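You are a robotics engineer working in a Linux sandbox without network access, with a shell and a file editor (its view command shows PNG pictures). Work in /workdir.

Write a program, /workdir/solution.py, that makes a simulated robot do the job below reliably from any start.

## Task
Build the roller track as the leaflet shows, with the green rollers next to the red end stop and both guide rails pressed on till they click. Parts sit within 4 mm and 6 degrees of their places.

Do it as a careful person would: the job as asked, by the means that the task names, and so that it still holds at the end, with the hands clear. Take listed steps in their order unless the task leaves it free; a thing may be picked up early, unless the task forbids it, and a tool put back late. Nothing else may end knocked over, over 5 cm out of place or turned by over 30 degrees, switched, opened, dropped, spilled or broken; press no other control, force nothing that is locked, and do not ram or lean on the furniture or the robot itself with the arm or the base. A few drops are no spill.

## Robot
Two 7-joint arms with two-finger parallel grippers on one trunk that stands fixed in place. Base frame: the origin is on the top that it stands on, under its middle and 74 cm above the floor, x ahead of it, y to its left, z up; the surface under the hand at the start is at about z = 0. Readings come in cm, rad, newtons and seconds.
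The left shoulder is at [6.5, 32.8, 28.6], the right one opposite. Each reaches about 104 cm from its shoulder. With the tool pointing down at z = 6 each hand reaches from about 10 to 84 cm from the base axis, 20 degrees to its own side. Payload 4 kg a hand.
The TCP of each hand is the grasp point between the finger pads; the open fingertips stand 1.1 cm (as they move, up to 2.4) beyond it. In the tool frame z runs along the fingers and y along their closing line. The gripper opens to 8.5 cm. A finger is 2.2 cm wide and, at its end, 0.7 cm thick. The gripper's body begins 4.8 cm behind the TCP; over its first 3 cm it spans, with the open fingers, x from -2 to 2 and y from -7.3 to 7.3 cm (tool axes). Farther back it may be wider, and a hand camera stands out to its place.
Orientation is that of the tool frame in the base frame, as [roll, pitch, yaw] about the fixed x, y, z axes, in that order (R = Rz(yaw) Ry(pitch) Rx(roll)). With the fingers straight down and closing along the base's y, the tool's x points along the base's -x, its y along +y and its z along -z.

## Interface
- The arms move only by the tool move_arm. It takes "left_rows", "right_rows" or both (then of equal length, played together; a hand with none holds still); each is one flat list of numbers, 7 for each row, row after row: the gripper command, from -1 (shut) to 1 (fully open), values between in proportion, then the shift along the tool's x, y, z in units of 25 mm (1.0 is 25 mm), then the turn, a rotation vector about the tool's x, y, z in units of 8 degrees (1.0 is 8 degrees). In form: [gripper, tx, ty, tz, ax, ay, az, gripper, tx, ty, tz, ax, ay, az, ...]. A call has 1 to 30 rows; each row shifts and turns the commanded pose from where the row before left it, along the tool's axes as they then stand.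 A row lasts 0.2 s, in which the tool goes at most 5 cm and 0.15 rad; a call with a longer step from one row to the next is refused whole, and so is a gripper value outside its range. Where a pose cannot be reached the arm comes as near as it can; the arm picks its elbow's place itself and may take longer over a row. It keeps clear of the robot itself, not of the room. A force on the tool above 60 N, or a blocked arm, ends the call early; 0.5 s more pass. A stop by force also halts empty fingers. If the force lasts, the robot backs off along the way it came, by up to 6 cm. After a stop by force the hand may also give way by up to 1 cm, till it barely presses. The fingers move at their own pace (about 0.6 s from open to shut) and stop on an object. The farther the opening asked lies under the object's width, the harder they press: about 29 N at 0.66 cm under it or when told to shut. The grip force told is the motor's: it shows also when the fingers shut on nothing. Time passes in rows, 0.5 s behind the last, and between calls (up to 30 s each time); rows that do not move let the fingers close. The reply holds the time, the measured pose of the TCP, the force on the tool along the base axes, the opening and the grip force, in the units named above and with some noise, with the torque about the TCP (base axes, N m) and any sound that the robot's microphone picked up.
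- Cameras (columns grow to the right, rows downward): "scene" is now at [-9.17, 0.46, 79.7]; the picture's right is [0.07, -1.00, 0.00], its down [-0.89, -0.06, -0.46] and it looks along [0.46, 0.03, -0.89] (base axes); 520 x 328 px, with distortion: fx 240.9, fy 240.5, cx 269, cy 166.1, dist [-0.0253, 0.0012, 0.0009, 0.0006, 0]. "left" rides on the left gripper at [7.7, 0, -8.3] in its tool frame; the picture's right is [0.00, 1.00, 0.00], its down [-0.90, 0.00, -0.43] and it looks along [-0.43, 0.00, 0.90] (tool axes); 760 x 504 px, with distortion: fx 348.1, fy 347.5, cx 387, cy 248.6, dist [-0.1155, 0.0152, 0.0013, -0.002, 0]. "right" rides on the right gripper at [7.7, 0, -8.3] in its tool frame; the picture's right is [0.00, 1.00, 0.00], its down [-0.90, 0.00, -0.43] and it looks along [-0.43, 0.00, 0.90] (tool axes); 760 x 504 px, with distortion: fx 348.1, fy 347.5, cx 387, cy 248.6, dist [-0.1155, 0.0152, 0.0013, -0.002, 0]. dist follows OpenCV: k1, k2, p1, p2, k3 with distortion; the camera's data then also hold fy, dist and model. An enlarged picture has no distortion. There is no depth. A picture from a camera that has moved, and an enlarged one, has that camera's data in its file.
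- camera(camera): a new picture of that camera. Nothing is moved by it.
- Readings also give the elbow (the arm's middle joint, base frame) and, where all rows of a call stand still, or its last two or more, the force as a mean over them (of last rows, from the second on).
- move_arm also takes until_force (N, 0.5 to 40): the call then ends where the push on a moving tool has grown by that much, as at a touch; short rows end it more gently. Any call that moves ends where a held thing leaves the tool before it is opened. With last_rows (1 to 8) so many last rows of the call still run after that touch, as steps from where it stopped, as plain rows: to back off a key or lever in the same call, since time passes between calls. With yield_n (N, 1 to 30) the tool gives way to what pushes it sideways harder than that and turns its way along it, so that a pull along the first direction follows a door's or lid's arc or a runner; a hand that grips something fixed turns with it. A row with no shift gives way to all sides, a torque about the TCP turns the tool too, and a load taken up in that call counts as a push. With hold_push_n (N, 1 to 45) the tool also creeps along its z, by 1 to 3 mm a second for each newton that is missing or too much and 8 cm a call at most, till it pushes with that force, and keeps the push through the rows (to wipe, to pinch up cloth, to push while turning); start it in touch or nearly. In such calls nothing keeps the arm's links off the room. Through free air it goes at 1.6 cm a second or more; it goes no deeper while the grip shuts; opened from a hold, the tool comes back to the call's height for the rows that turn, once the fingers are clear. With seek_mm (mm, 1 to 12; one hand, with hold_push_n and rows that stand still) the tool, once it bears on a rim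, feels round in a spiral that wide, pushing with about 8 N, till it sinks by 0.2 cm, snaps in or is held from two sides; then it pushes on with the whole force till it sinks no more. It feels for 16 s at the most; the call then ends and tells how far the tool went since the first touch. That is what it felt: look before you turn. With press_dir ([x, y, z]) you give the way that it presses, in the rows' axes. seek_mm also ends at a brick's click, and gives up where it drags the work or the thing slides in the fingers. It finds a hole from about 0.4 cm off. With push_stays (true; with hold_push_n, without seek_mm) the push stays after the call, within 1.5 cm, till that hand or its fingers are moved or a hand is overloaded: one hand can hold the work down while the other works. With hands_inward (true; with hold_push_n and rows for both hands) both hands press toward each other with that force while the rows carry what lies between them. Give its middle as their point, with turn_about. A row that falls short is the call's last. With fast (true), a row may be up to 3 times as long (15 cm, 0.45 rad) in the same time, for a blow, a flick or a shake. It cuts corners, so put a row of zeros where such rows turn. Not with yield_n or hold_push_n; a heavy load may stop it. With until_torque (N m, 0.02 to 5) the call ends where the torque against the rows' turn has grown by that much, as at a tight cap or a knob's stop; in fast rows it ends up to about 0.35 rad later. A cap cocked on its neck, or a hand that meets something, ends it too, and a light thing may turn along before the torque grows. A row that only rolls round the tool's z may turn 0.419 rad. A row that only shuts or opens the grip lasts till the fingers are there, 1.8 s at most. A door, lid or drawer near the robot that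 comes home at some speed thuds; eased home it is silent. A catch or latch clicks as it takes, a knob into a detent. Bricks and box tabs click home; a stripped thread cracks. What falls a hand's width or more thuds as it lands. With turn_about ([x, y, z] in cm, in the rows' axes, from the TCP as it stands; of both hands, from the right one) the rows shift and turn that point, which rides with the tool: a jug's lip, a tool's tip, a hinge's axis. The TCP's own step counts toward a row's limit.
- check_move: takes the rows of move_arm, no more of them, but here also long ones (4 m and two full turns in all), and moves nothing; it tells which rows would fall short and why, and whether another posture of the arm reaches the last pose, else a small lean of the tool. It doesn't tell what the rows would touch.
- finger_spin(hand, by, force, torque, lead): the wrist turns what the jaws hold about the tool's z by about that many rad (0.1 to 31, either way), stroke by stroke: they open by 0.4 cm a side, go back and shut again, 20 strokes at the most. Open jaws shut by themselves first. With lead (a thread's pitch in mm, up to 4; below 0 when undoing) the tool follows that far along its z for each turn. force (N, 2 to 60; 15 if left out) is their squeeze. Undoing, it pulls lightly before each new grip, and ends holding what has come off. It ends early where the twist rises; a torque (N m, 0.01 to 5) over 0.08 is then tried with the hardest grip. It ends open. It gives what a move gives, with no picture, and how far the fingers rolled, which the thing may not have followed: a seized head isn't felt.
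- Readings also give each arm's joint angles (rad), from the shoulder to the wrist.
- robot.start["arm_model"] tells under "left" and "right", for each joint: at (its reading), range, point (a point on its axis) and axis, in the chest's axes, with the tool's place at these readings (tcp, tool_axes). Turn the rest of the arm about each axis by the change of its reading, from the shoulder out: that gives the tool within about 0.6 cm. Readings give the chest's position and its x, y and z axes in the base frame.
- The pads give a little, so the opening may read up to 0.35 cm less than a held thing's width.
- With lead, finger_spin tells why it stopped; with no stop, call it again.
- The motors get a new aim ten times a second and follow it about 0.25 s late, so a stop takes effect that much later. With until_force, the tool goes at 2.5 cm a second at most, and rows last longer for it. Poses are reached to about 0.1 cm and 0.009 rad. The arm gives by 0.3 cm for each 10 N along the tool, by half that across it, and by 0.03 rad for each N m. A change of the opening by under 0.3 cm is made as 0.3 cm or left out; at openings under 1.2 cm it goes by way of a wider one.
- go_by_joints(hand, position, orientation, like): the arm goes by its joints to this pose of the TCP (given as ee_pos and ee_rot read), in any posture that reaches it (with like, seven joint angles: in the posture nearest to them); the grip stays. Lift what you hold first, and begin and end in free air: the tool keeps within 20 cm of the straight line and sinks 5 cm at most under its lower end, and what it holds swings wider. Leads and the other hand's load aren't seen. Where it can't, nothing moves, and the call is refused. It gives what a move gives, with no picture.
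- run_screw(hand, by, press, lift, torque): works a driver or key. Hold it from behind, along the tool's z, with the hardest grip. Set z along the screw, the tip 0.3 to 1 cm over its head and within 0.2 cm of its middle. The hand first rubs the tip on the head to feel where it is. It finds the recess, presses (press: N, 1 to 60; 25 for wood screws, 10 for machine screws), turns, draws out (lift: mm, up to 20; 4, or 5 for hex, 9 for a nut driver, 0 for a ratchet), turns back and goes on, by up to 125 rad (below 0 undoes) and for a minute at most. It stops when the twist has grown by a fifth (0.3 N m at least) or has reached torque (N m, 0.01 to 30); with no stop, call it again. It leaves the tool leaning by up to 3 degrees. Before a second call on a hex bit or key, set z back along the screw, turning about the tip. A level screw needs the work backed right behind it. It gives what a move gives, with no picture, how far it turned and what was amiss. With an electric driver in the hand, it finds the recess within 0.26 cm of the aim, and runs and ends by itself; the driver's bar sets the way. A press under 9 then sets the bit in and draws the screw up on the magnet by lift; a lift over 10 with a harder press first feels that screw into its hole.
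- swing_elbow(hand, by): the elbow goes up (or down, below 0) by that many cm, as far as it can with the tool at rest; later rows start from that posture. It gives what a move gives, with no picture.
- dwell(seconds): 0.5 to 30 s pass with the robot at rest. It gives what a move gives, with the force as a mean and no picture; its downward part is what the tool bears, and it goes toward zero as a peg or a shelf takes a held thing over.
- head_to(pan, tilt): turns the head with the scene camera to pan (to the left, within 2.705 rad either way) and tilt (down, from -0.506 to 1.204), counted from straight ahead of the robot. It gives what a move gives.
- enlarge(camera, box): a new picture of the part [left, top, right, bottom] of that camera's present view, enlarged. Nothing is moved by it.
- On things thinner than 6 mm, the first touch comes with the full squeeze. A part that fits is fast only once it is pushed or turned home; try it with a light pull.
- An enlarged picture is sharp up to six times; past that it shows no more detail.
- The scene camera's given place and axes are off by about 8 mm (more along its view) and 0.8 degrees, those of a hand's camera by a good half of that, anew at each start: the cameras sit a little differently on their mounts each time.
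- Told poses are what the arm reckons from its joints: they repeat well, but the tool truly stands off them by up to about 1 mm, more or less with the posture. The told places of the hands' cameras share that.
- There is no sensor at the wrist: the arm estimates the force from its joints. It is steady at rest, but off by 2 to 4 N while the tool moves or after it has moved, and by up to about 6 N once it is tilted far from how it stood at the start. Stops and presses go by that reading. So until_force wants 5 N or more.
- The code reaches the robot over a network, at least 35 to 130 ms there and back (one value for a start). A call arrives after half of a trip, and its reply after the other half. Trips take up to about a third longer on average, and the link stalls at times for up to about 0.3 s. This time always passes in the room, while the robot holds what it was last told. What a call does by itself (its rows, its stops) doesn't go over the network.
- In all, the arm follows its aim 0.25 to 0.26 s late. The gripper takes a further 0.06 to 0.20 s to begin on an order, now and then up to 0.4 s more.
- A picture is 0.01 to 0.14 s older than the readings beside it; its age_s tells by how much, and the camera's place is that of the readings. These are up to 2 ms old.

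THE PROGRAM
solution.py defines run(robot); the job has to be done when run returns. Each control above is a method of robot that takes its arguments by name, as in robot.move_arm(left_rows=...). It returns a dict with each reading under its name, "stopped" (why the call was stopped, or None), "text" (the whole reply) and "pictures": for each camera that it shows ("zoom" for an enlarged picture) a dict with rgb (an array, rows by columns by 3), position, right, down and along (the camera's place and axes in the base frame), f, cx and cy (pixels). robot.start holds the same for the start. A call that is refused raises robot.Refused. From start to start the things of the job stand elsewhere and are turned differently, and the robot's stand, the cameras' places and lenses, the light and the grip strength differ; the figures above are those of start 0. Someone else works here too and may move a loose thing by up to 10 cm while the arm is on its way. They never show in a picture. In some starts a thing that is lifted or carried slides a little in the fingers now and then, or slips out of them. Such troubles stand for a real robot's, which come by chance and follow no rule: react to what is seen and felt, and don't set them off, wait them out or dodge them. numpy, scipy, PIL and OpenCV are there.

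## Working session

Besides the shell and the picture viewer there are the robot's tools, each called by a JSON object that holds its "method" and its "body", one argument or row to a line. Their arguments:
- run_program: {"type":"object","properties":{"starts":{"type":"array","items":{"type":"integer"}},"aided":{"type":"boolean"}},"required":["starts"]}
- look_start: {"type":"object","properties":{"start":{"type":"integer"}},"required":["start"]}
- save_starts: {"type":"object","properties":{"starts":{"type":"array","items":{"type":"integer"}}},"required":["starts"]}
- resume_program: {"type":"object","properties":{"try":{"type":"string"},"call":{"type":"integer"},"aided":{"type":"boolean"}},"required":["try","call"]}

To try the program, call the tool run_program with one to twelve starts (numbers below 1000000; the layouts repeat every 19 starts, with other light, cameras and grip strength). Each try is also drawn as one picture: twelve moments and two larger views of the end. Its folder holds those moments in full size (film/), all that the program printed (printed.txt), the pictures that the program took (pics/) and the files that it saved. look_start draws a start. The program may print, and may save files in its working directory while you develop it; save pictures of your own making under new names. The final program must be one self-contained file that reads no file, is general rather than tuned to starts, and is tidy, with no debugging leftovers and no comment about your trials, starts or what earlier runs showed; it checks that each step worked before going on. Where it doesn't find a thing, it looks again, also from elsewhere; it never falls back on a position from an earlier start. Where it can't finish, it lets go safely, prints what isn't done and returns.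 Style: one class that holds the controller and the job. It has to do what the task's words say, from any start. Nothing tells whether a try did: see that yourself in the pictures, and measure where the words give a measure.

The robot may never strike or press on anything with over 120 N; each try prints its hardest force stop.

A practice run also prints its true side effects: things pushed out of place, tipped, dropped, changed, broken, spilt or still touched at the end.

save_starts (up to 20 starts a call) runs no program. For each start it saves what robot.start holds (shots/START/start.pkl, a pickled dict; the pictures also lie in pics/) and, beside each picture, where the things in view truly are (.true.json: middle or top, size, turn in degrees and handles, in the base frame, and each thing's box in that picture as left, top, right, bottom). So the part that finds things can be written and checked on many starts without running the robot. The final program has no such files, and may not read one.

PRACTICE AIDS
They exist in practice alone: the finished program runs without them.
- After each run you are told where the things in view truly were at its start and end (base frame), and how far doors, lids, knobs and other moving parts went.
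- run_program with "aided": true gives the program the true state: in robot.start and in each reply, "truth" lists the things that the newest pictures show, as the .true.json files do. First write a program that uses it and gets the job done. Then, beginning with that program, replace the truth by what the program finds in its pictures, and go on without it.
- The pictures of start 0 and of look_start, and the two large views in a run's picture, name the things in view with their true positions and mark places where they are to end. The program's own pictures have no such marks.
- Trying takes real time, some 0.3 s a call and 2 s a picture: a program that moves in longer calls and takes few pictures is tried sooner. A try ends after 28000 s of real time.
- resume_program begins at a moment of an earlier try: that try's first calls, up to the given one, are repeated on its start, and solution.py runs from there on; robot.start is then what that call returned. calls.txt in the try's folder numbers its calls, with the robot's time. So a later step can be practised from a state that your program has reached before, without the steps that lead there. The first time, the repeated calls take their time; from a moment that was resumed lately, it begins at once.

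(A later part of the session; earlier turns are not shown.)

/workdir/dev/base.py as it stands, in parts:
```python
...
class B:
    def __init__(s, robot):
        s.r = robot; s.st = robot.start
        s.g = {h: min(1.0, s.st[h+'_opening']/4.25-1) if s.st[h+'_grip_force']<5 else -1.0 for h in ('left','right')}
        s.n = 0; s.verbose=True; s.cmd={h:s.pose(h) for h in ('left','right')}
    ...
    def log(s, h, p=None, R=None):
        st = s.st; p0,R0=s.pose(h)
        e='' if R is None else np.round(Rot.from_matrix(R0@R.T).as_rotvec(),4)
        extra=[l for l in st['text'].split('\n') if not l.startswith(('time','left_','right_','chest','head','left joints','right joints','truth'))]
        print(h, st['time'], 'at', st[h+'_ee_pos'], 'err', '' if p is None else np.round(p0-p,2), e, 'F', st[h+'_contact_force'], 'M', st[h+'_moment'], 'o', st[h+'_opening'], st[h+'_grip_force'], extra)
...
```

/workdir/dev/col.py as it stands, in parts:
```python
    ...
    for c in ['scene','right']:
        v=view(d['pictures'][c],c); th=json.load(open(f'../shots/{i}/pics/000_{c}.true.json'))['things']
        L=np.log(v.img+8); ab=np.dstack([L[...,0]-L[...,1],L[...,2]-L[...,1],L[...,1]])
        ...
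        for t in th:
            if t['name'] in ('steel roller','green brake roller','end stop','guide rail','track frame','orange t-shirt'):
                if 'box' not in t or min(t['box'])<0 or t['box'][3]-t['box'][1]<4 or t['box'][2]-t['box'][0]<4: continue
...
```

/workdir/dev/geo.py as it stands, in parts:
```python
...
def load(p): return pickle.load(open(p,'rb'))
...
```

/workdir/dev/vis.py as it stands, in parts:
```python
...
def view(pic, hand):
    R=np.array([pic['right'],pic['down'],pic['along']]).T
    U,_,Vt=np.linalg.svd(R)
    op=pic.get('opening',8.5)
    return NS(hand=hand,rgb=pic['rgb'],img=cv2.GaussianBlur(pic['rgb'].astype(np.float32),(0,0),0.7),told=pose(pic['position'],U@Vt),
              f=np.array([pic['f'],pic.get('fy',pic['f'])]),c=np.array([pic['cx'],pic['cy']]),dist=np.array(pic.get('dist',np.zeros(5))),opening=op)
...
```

```bash
cd /workdir; cat > dev/core.py <<'EOF'
"""Builds the roller track: steel rollers, green rollers, end stop, guide rails.

Lengths are in cm. A pose is a 4 x 4 matrix. A part's own axes are x along its
length, y across it and z along its holes, with the origin in its middle; the
frame's origin is under its middle, with x toward the end stop.
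"""
import itertools
from types import SimpleNamespace

import cv2
import numpy as np
from numpy.linalg import inv, norm
from scipy.spatial.transform import Rotation

HANDS = ('left', 'right')
SIDE = {'left': 1, 'right': -1}
SHOULDER = np.array([6.5, 32.8, 28.6])
WRIST = 31.0                    # from the wrist to the TCP
WRIST_REACH = (25.2, 70.0)      # from the shoulder to the wrist
ELBOW_OUT = 10.0                # how far an elbow may stand out beside its shoulder
FULL_OPENING = 8.52
BOARD_THICKNESS = 1.2

HALF = {'steel': (5.9, 1.35, 1.35), 'green': (5.9, 1.35, 1.35), 'stop': (5.5, 0.9, 2.5),
        'rail': (15.3, 0.7, 1.1), 'frame': (15.5, 7.6, 2.2)}
NAME = {'steel': 'steel roller', 'green': 'green roller', 'stop': 'end stop', 'rail': 'guide rail'}
ROLLERS = ('steel', 'green')
HOLE_AT = {'stop': 3.5, 'rail': 13.8}
HOLE_RADIUS = 0.37
AXLE_END, AXLE_RADIUS, CAP_RADIUS = 7.4, 0.35, 1.12
WALL_IN, BAR_IN, SLOT_FLOOR, WALL_TOP, PIN_TOP = 6.2, 13.05, 3.0, 4.4, 5.7
SLOTS = 4.36 * (np.arange(6) - 2.5)
RAIL_AT, STOP_AT = 6.9, 14.3

# Per kind: the TCP's place on the part (x, z) and the tool's leans to try, in degrees.
GRIP = {'steel': (0.0, 1.5, (0, 15, -15, 28, -28)), 'green': (0.0, 1.5, (0, 15, -15, 28, -28)),
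        'stop': (0.0, 2.7, (22, 30, 10, 0, -15, -30)), 'rail': (-5.8, 2.0, (0, 12, 24))}


def pose(position=(0, 0, 0), yaw=0.0, pitch=0.0, roll=0.0):
    """A pose from a position and angles in degrees."""
    result = np.eye(4)
    result[:3, :3] = Rotation.from_euler('xyz', [roll, pitch, yaw], degrees=True).as_matrix()
    result[:3, 3] = position
    return result


def twist(values):
    """A pose from a shift and a rotation vector."""
    result = np.eye(4)
    result[:3, :3] = Rotation.from_rotvec(values[3:6]).as_matrix()
    result[:3, 3] = values[:3]
    return result


DOWN = pose(pitch=180)
ABOUT_FACE = pose(yaw=180)


def raised(place, height):
    return pose((0, 0, height)) @ place


def carry(place, points):
    return points @ place[:3, :3].T + place[:3, 3]


def turn_between(a, b):
    """The rotation vector from a to b, in a's axes."""
    return Rotation.from_matrix(a[:3, :3].T @ b[:3, :3]).as_rotvec()


def heading(place):
    """The yaw in degrees, told by the y axis, so that it holds for a leaning tool too."""
    return np.degrees(np.arctan2(-place[0, 1], place[1, 1]))


def wrap(angle, period=360):
    return (angle + period / 2) % period - period / 2


def ramp(values, low, high):
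    return np.clip((values - low) / (high - low), 0, 1)


def line(a, b, count):
    """Edge samples, as rows of point and direction, along a straight edge."""
    a, b = np.array(a, float), np.array(b, float)
    share = (np.arange(count) + 0.8) / (count + 0.6)
    return np.hstack([a + share[:, None] * (b - a), np.tile((b - a) / norm(b - a), (count, 1))])


def circle(centre, radius, count, axis=2):
    """Edge samples round a circle that is square to one of the axes."""
    angle = np.arange(count) * 2 * np.pi / count
    u, v = np.eye(3)[(axis + 1) % 3], np.eye(3)[(axis + 2) % 3]
    cos, sin = np.cos(angle)[:, None], np.sin(angle)[:, None]
    return np.hstack([centre + radius * (cos * u + sin * v), cos * v - sin * u])


def flanks(a, b, radius, eye, count):
    """Edge samples along the two outlines of a cylinder, as seen from eye."""
    a, b = np.array(a, float), np.array(b, float)
    axis = (b - a) / norm(b - a)
    toward = eye - a - axis * ((eye - a) @ axis)
    sine = min(radius / norm(toward), 0.99)
    toward /= norm(toward)
    across = np.cross(axis, toward) * np.sqrt(1 - sine ** 2)
    shifts = (radius * (sine * toward + across), radius * (sine * toward - across))
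    return np.vstack([line(a + shift, b + shift, count) for shift in shifts])


def solids(kind):
    """Boxes (low and high corner) that stand for a part where it hides something."""
    if kind != 'frame':
        return np.array([[np.negative(HALF[kind]), HALF[kind]]])
    length, width = HALF['frame'][:2]
    boxes = [[(BAR_IN, -WALL_IN, 0), (length, WALL_IN, SLOT_FLOOR)],
             [(-length, WALL_IN, 0), (length, width, SLOT_FLOOR)]]
    for a, b in zip(np.r_[-length, SLOTS + 0.65], np.r_[SLOTS - 0.65, length]):
        boxes.append([(a, WALL_IN, SLOT_FLOOR), (b, width, WALL_TOP)])
    boxes = np.array(boxes)
    return np.sort(np.vstack([boxes, boxes * [-1, -1, 1]]), axis=1)


def hidden(eye, points, boxes):
    """Which of the points lie behind one of the boxes."""
    rays = points - eye
    length = norm(rays, axis=1, keepdims=True)
    rays = rays / length + 1e-9
    reach = (boxes[None] - eye) / rays[:, None, None]
    enter, leave = reach.min(2).max(2), reach.max(2).min(2)
    return (np.minimum(leave, length) - np.maximum(enter, 0) > 0.06).any(1)


def frame_edges(eye):
    length, width = HALF['frame'][:2]
    edges = []
    for s in (-1, 1):
        edges += [line((-12.5, s * WALL_IN, 0), (12.5, s * WALL_IN, 0), 16),
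                  line((-12, s * width, 0), (12, s * width, 0), 16)]
        for a, b in zip(np.r_[-length, SLOTS + 0.6], np.r_[SLOTS - 0.6, length]):
            edges += [line((a, s * y, WALL_TOP), (b, s * y, WALL_TOP), 5) for y in (WALL_IN, width)]
        for x in (-length, length):
            edges.append(line((x, s * WALL_IN, WALL_TOP), (x, s * width, WALL_TOP), 4))
        for x, sign in itertools.product(SLOTS, (-1, 1)):
            rim = x + sign * (0.45 if sign * (eye[0] - x) > 0 else 0.6)
            top = WALL_TOP - (0.2 if sign * (eye[0] - x) > 0 else 0.02)
            edges.append(line((rim, s * WALL_IN, top), (rim, s * width, top), 2))
        for x, z in itertools.product((BAR_IN, length), (0, SLOT_FLOOR)):
            edges.append(line((s * x, -WALL_IN, z), (s * x, WALL_IN, z), 12))
        for x, y, foot in ((HOLE_AT['rail'], RAIL_AT, WALL_TOP), (-HOLE_AT['rail'], RAIL_AT, WALL_TOP),
                           (STOP_AT, HOLE_AT['stop'], SLOT_FLOOR)):
            edges += [flanks((x, s * y, foot + 0.3), (x, s * y, PIN_TOP - 0.3), 0.28, eye, 4),
                      circle((x, s * y, PIN_TOP - 0.05), 0.2, 8)]
    edges = np.vstack(edges)
    return edges[~hidden(eye, edges[:, :3], solids('frame'))]


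def roller_edges(eye):
    length, radius = HALF['steel'][:2]
    edges = [flanks((0.6 - length, 0, 0), (length - 0.6, 0, 0), radius, eye, 26)]
    for s in (-1, 1):
        faces_eye = s * eye[0] > length
        for x, size, count in ((length, CAP_RADIUS, 28), (AXLE_END - 0.03, AXLE_RADIUS - 0.04, 14)):
            if not faces_eye and x == length:
                x, size = length - 0.15, radius - 0.1
            rim = circle((s * x, 0, 0), size, count, axis=0)
            edges.append(rim[rim[:, 1:3] @ eye[1:] > 0.3 * size * norm(eye[1:])])
        edges.append(flanks((s * length, 0, 0), (s * AXLE_END, 0, 0), AXLE_RADIUS, eye, 4))
    edges = np.vstack(edges)
    core = np.array([[(-length, -1.0, -1.0), (length, 1.0, 1.0)]])
    on_axle = np.abs(edges[:, 0]) > length + 0.01
    return edges[~(on_axle & hidden(eye, edges[:, :3], core * [1, 1.2, 1.2]))]


def block_edges(kind, eye):
    x, y, z = np.array(HALF[kind]) - 0.015
    edges = []
    for a, b in itertools.product((-1, 1), repeat=2):
        edges += [line((-x, a * y, b * z), (x, a * y, b * z), 28),
                  line((a * x, -y, b * z), (a * x, y, b * z), 8),
                  line((a * x, b * y, -z), (a * x, b * y, z), 5)]
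    edges = np.vstack(edges)
    edges = [edges[~hidden(eye, edges[:, :3], np.array([[(-x, -y, -z), (x, y, z)]]))]]
    if abs(eye[2]) > z + 2:
        edges += [circle((s * HOLE_AT[kind], 0, np.sign(eye[2]) * z), HOLE_RADIUS, 16) for s in (-1, 1)]
    return np.vstack(edges)


def edges_of(kind, eye):
    """The edges that a part shows to an eye, in the part's axes."""
    if kind == 'frame':
        return frame_edges(eye)
    return roller_edges(eye) if kind in ROLLERS else block_edges(kind, eye)


def fingertip(opening):
    """How far the fingertips stand beyond the TCP."""
    return np.sqrt(5.7 ** 2 - (opening / 2 - 0.49) ** 2) - 3.24


def gripper_hulls(opening):
    """Convex point sets, in the tool's axes, that cover the gripper."""
    y, tip = opening / 2, fingertip(opening)
    knuckle = tip - 4.35
    outlines = ((1.2, [(y - 0.05, tip + 0.1), (y + 0.9, tip + 0.1), (y + 1.9, knuckle + 1.8),
                       (y + 1.9, knuckle), (y - 0.05, knuckle)]),
                (2.0, [(y + 0.15, knuckle + 0.6), (y + 3.3, knuckle + 0.4), (y + 5.5, -6.0),
                       (0.6 + y / 4, -6.0)]),
                (2.0, [(0, -6.3), (4, -6.0), (4, -7.0), (0, -7.0)]))
    return [np.array([(sx * x, sy * b, c) for sx in (-1, 1) for b, c in outline])
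            for x, outline in outlines for sy in (-1, 1)]


def project(view, points):
    """Pixels of points that are given in the camera's axes."""
    depth = np.maximum(points[..., 2], 1e-3)
    x, y = points[..., 0] / depth, points[..., 1] / depth
    square = np.minimum(x * x + y * y, 4.0)
    k1, k2, p1, p2, k3 = view.dist
    gain = 1 + square * (k1 + square * (k2 + square * k3))
    bent = np.stack([x * gain + 2 * p1 * x * y + p2 * (square + 2 * x * x),
                     y * gain + 2 * p2 * x * y + p1 * (square + 2 * y * y)], -1)
    return np.clip(bent * view.focal + view.centre, -1e4, 1e4)


def sample(image, pixels):
    """An image's values at a grid of pixels; zero outside of it."""
    pixels = pixels.astype(np.float32)
    return cv2.remap(image, pixels[..., 0], pixels[..., 1], cv2.INTER_LINEAR)


def colour_maps(image):
    """How much each pixel looks like each kind of part, judged against the board's brown."""
    logs = np.log(image + 8)
    a, b = logs[..., 0] - logs[..., 1], logs[..., 2] - logs[..., 1]
    brown = (a > 0.14) & (a < 0.45) & (b > -0.55) & (b < -0.14) & (logs[..., 1] > 4)
    a, b = a - np.median(np.r_[a[brown], 0.26]), b - np.median(np.r_[b[brown], -0.29])
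    cool = 0.76 * b - 0.65 * a
    green = ramp(-a - b, 0.4, 0.65) * ramp(-a, 0.25, 0.45)
    blue = ramp(cool, 0.38, 0.52) * ramp(b, 0.15, 0.3)
    maps = {'stop': ramp(a, 0.42, 0.62), 'green': green, 'frame': blue,
            'rail': ramp(-b, 0.25, 0.45) * ramp(-np.abs(a), -0.45, -0.3),
            'steel': ramp(cool, 0.08, 0.2) * (1 - green) * (1 - blue * ramp(-logs[..., 1], -5, -4.6))}
    return {kind: values.astype(np.float32) for kind, values in maps.items()}


def edge_field(image):
    """Per pixel, twice the angle of the colour gradient, as a vector that is long at an edge."""
    gx = cv2.Sobel(image, cv2.CV_32F, 1, 0) / 8
    gy = cv2.Sobel(image, cv2.CV_32F, 0, 1) / 8
    field = np.dstack([(gx * gx - gy * gy).sum(2), 2 * (gx * gy).sum(2)])
    field = cv2.GaussianBlur(field, (0, 0), 0.8)
    return cv2.GaussianBlur(field / (norm(field, axis=2, keepdims=True) + 25), (0, 0), 1.2)


def find_edges(image, pixels, normals, radius):
    """Per pixel, the shift along its normal to the likeliest edge, and that edge's strength."""
    steps = np.arange(-radius - 1.5, radius + 1.51, 0.5)
    across = pixels[:, None] + steps[None, :, None] * normals[:, None]
    along = (normals[:, ::-1] * [1, -1])[:, None]
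    profile = sum(sample(image, across + shift * along) for shift in (-1.5, 0, 1.5)) / 3
    slope = norm(profile[:, 2:] - profile[:, :-2], axis=2)
    inner = slope[:, 1:-1]
    peak = (inner >= slope[:, :-2]) & (inner > slope[:, 2:])
    merit = peak * np.sqrt(inner) * np.exp(-0.5 * (steps[2:-2] / (0.8 * radius)) ** 2)
    best, row = merit.argmax(1), np.arange(len(pixels))
    before, top, after = (slope[row, best + k] for k in range(3))
    fine = 0.25 * np.clip((before - after) / np.minimum(before - 2 * top + after, -1e-6), -1, 1)
    return steps[best + 2] + fine, top * peak.any(1)


class RollerTrackJob:
    """The controller of the two arms and their cameras, and the job that it does."""

    def __init__(self, robot):
        self.robot = robot
        self.state = robot.start
        self.heard = []
        self.aim = {hand: self.tool(hand) for hand in HANDS}
        self.opening = {hand: FULL_OPENING for hand in HANDS}
        self.told_mount = {hand: inv(self.tool(hand)) @ self.camera_pose(robot.start['pictures'][hand])
                           for hand in HANDS}
        self.mount = dict(self.told_mount)
        self.frame = {}         # the frame's pose, as each hand measures it
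        self.loose = []         # (kind, pose) of the parts last seen lying about
        self.fitted = {}        # step number -> (kind, pose in the frame's axes)
        self.held = None

    # ------------------------------------------------------------------ vision

    @staticmethod
    def camera_pose(picture):
        result = pose(picture['position'])
        axes = np.array([picture['right'], picture['down'], picture['along']], float).T
        result[:3, :3] = Rotation.from_matrix(axes).as_matrix()
        return result

    def make_view(self, picture, camera):
        image = cv2.GaussianBlur(picture['rgb'].astype(np.float32), (0, 0), 0.7)
        view = SimpleNamespace(
            camera=camera, image=image, colour=colour_maps(image), field=edge_field(image),
            pose=self.camera_pose(picture), dist=np.array(picture.get('dist', np.zeros(5))),
            focal=np.array([picture['f'], picture.get('fy', picture['f'])]),
            centre=np.array([picture['cx'], picture['cy']]) - 0.5,
            clear=np.zeros(image.shape[:2], np.float32))
        view.clear[4:-4, 4:-4] = 1
        if camera in HANDS:
            view.tool = view.pose @ inv(self.told_mount[camera])
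            view.pose = view.tool @ self.mount[camera]
            for hull in gripper_hulls(self.state[camera + '_opening']):
                corners = project(view, carry(inv(self.mount[camera]), hull))
                cv2.fillConvexPoly(view.clear, cv2.convexHull(np.round(corners).astype(np.int32)), 0)
        return view

    def look(self, camera):
        return self.make_view(self.robot.camera(camera=camera)['pictures'][camera], camera)

    @staticmethod
    def detect(view, kind, height, around=(38, 0), span=(34, 66), half=None):
        """Rough poses of the parts of a kind that lie with their middle at a height, best first."""
        cell = 0.3
        xs, ys = (np.arange(mid - reach, mid + reach, cell) for mid, reach in zip(around, span))
        plane = np.stack(np.broadcast_arrays(xs[:, None], ys[None], height), -1)
        pixels = project(view, carry(inv(view.pose), plane))
        plan = sample((view.colour[kind] - 0.5) * view.clear, pixels)
        length, width = (half or HALF[kind])[:2]
        ticks = np.arange(-int((length + 4) / cell), int((length + 4) / cell) + 1) * cell
        best, best_yaw = np.full(plan.shape, -1.0), np.zeros(plan.shape)
        for yaw in np.arange(0, 180, 2.0 if length > 10 else 5.0):
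            cos, sin = np.cos(np.radians(yaw)), np.sin(np.radians(yaw))
            u = np.abs(ticks[:, None] * cos + ticks[None] * sin) - length
            v = np.abs(ticks[None] * cos - ticks[:, None] * sin) - width
            outside = np.maximum(u, v)
            body, rim = outside < 0, (outside > 0.7) & (outside < 1.7)
            if kind == 'frame':
                body &= (u > -2.4) | (v > -1.4)
                rim = (outside > 1.5) & (outside < 3) | (u < -4) & (v < -3) & (v > -4.5)
            kernel = (body / body.sum() - rim / rim.sum()).astype(np.float32)
            score = cv2.filter2D(plan, -1, kernel, borderType=cv2.BORDER_CONSTANT)
            best_yaw[score > best] = yaw
            best = np.maximum(best, score)
        found = []
        while best.max() > 0.36 and len(found) < 8:
            i, j = np.unravel_index(best.argmax(), best.shape)
            found.append(pose((xs[i], ys[j], height), best_yaw[i, j]))
            nearby = np.abs(carry(inv(found[-1]), plane))
            best[(nearby[..., 0] < length + 3) & (nearby[..., 1] < width + 1.5)] = -1
        return found

    @staticmethod
    def visible_edges(view, kind, local, covers):
        """The edges in sight of a part at the pose local in the camera's axes, with their normals."""
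        edges = edges_of(kind, inv(local)[:3, 3])
        points = carry(local, edges[:, :3])
        pixels = project(view, points)
        along = project(view, carry(local, edges[:, :3] + 0.02 * edges[:, 3:])) - pixels
        length = norm(along, axis=1)
        seen = (points[:, 2] > 1) & (length > 0.02) & (sample(view.clear, pixels[None])[0] > 0.99)
        for other, place in covers:
            into = inv(place) @ view.pose
            seen &= ~hidden(into[:3, 3], carry(into, points), solids(other) * 1.03)
        return edges[seen, :3], (along[seen] / length[seen, None])[:, ::-1] * [1, -1]

    def scan(self, view, kind, place, ranges, covers=(), pivot=(0, 0, 0)):
        """The pose near place whose edges match best; ranges maps a twist axis to (reach, step)."""
        place = place @ pose(pivot)
        local = inv(view.pose) @ place
        points, normals = self.visible_edges(view, kind, local @ inv(pose(pivot)), covers)
        if len(points) >= 10:
            axes = [np.arange(-round(reach / step), round(reach / step) + 1) * step
                    for reach, step in (ranges.get(axis, (0, 1)) for axis in range(6))]
            grid = np.array(list(itertools.product(*axes)), float)
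            turned = (points - pivot) @ Rotation.from_rotvec(grid[:, 3:]).as_matrix().transpose(0, 2, 1)
            pixels = project(view, carry(local, turned + grid[:, None, :3]).astype(np.float32))
            doubled = np.stack([normals[:, 0] ** 2 - normals[:, 1] ** 2, 2 * normals.prod(1)], 1)
            score = (sample(view.field * view.clear[..., None], pixels) * doubled).sum((1, 2))
            place = place @ twist(grid[score.argmax()])
        return place @ inv(pose(pivot))

    def adjust(self, terms, spread, radii):
        """Fits unknowns of a given prior spread to the edges in the pictures.

        A term is (view, kind, covers, a function from the unknowns to the part's pose in the
        camera's axes). Gives the unknowns and the share of the edges that match at the end.
        """
        values, prior, share = np.zeros(len(spread)), 1 / np.square(spread), 0.0
        for radius in radii:
            matches, hits = [], []
            for view, kind, covers, local in terms:
                points, normals = self.visible_edges(view, kind, local(values), covers)
                if len(points) < 10:
                    continue
                pixels = project(view, carry(local(values), points))
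                shift, strength = find_edges(view.image, pixels, normals, radius)
                matches.append((view, local, points, pixels + shift[:, None] * normals,
                                normals * ramp(strength, 2, 8)[:, None]))
                hits.append((np.abs(shift) < 1.2) & (strength > 3.5))
            if not matches:
                return values, 0.0

            def misses(trial):
                return np.concatenate([((project(view, carry(local(trial), points)) - targets) * weights).sum(1)
                                       for view, local, points, targets, weights in matches])

            for _ in range(2):
                error = misses(values)
                slopes = np.array([(misses(values + step) - error) / 1e-5 for step in 1e-5 * np.eye(len(values))])
                weighted = slopes / (1 + (3 * error / radius) ** 2)
                values = values - np.linalg.solve(weighted @ slopes.T + np.diag(prior),
                                                  weighted @ error + prior * values)
            share = np.concatenate(hits).mean()
        return values, share

    def fit(self, view, kind, place, spread, covers=(), radii=(4, 3, 2, 1.5)):
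        """A part's pose refined on its edges, and the share of them that match."""
        local = inv(view.pose) @ place
        values, share = self.adjust([(view, kind, covers, lambda x: local @ twist(x))], spread, radii)
        return place @ twist(values), share

    @staticmethod
    def colour_share(view, kind, place):
        """How much of a part's middle line has the part's colour, of what is in sight."""
        points = np.outer(np.linspace(-0.9, 0.9, 30), (HALF[kind][0], 0, 0))
        top = carry(place, points) + [0, 0, 0.7 * np.abs(place[2, :3]) @ HALF[kind]]
        pixels = project(view, carry(inv(view.pose), top))[None]
        clear = sample(view.clear, pixels)
        return (sample(view.colour[kind], pixels) * clear).sum() / max(clear.sum(), 6)
EOF
cat > dev/t2.py <<'EOF'
from core import *
import pickle,json,time
class Rb: pass
for i in range(19):
    r=Rb(); r.start=pickle.load(open(f'../shots/{i}/start.pkl','rb')); J=RollerTrackJob(r)
    th=json.load(open(f'../shots/{i}/pics/000_scene.true.json'))['things']
    v=J.make_view(r.start['pictures']['scene'],'scene'); s=f'{i}'; t0=time.time()
    for kind,nm in [('frame','track frame'),('steel','steel roller'),('green','green brake roller'),('stop','end stop'),('rail','guide rail')]:
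        T=np.array([t['centre'] for t in th if t['name']==nm])
        f=J.detect(v,kind,1.2+HALF[kind][2])
        d=[norm(T[:,:2]-p[:2,3],axis=1).min() for p in f]
        s+=f' | {kind} '+' '.join(f'{x:.1f}' if x<4 else f'({p[0,3]:.0f},{p[1,3]:.0f})' for x,p in zip(d,f))
    print(s,round(time.time()-t0,1))
EOF
cd dev; OMP_NUM_THREADS=1 python3 t2.py
```

```text
Traceback (most recent call last):
  File "/workdir/dev/t2.py", line 5, in <module>
    r=Rb(); r.start=pickle.load(open(f'../shots/{i}/start.pkl','rb')); J=RollerTrackJob(r)
                                                                         ~~~~~~~~~~~~~~^^^
  File "/workdir/dev/core.py", line 281, in __init__
    self.aim = {hand: self.tool(hand) for hand in HANDS}
                      ^^^^^^^^^
AttributeError: 'RollerTrackJob' object has no attribute 'tool'
```

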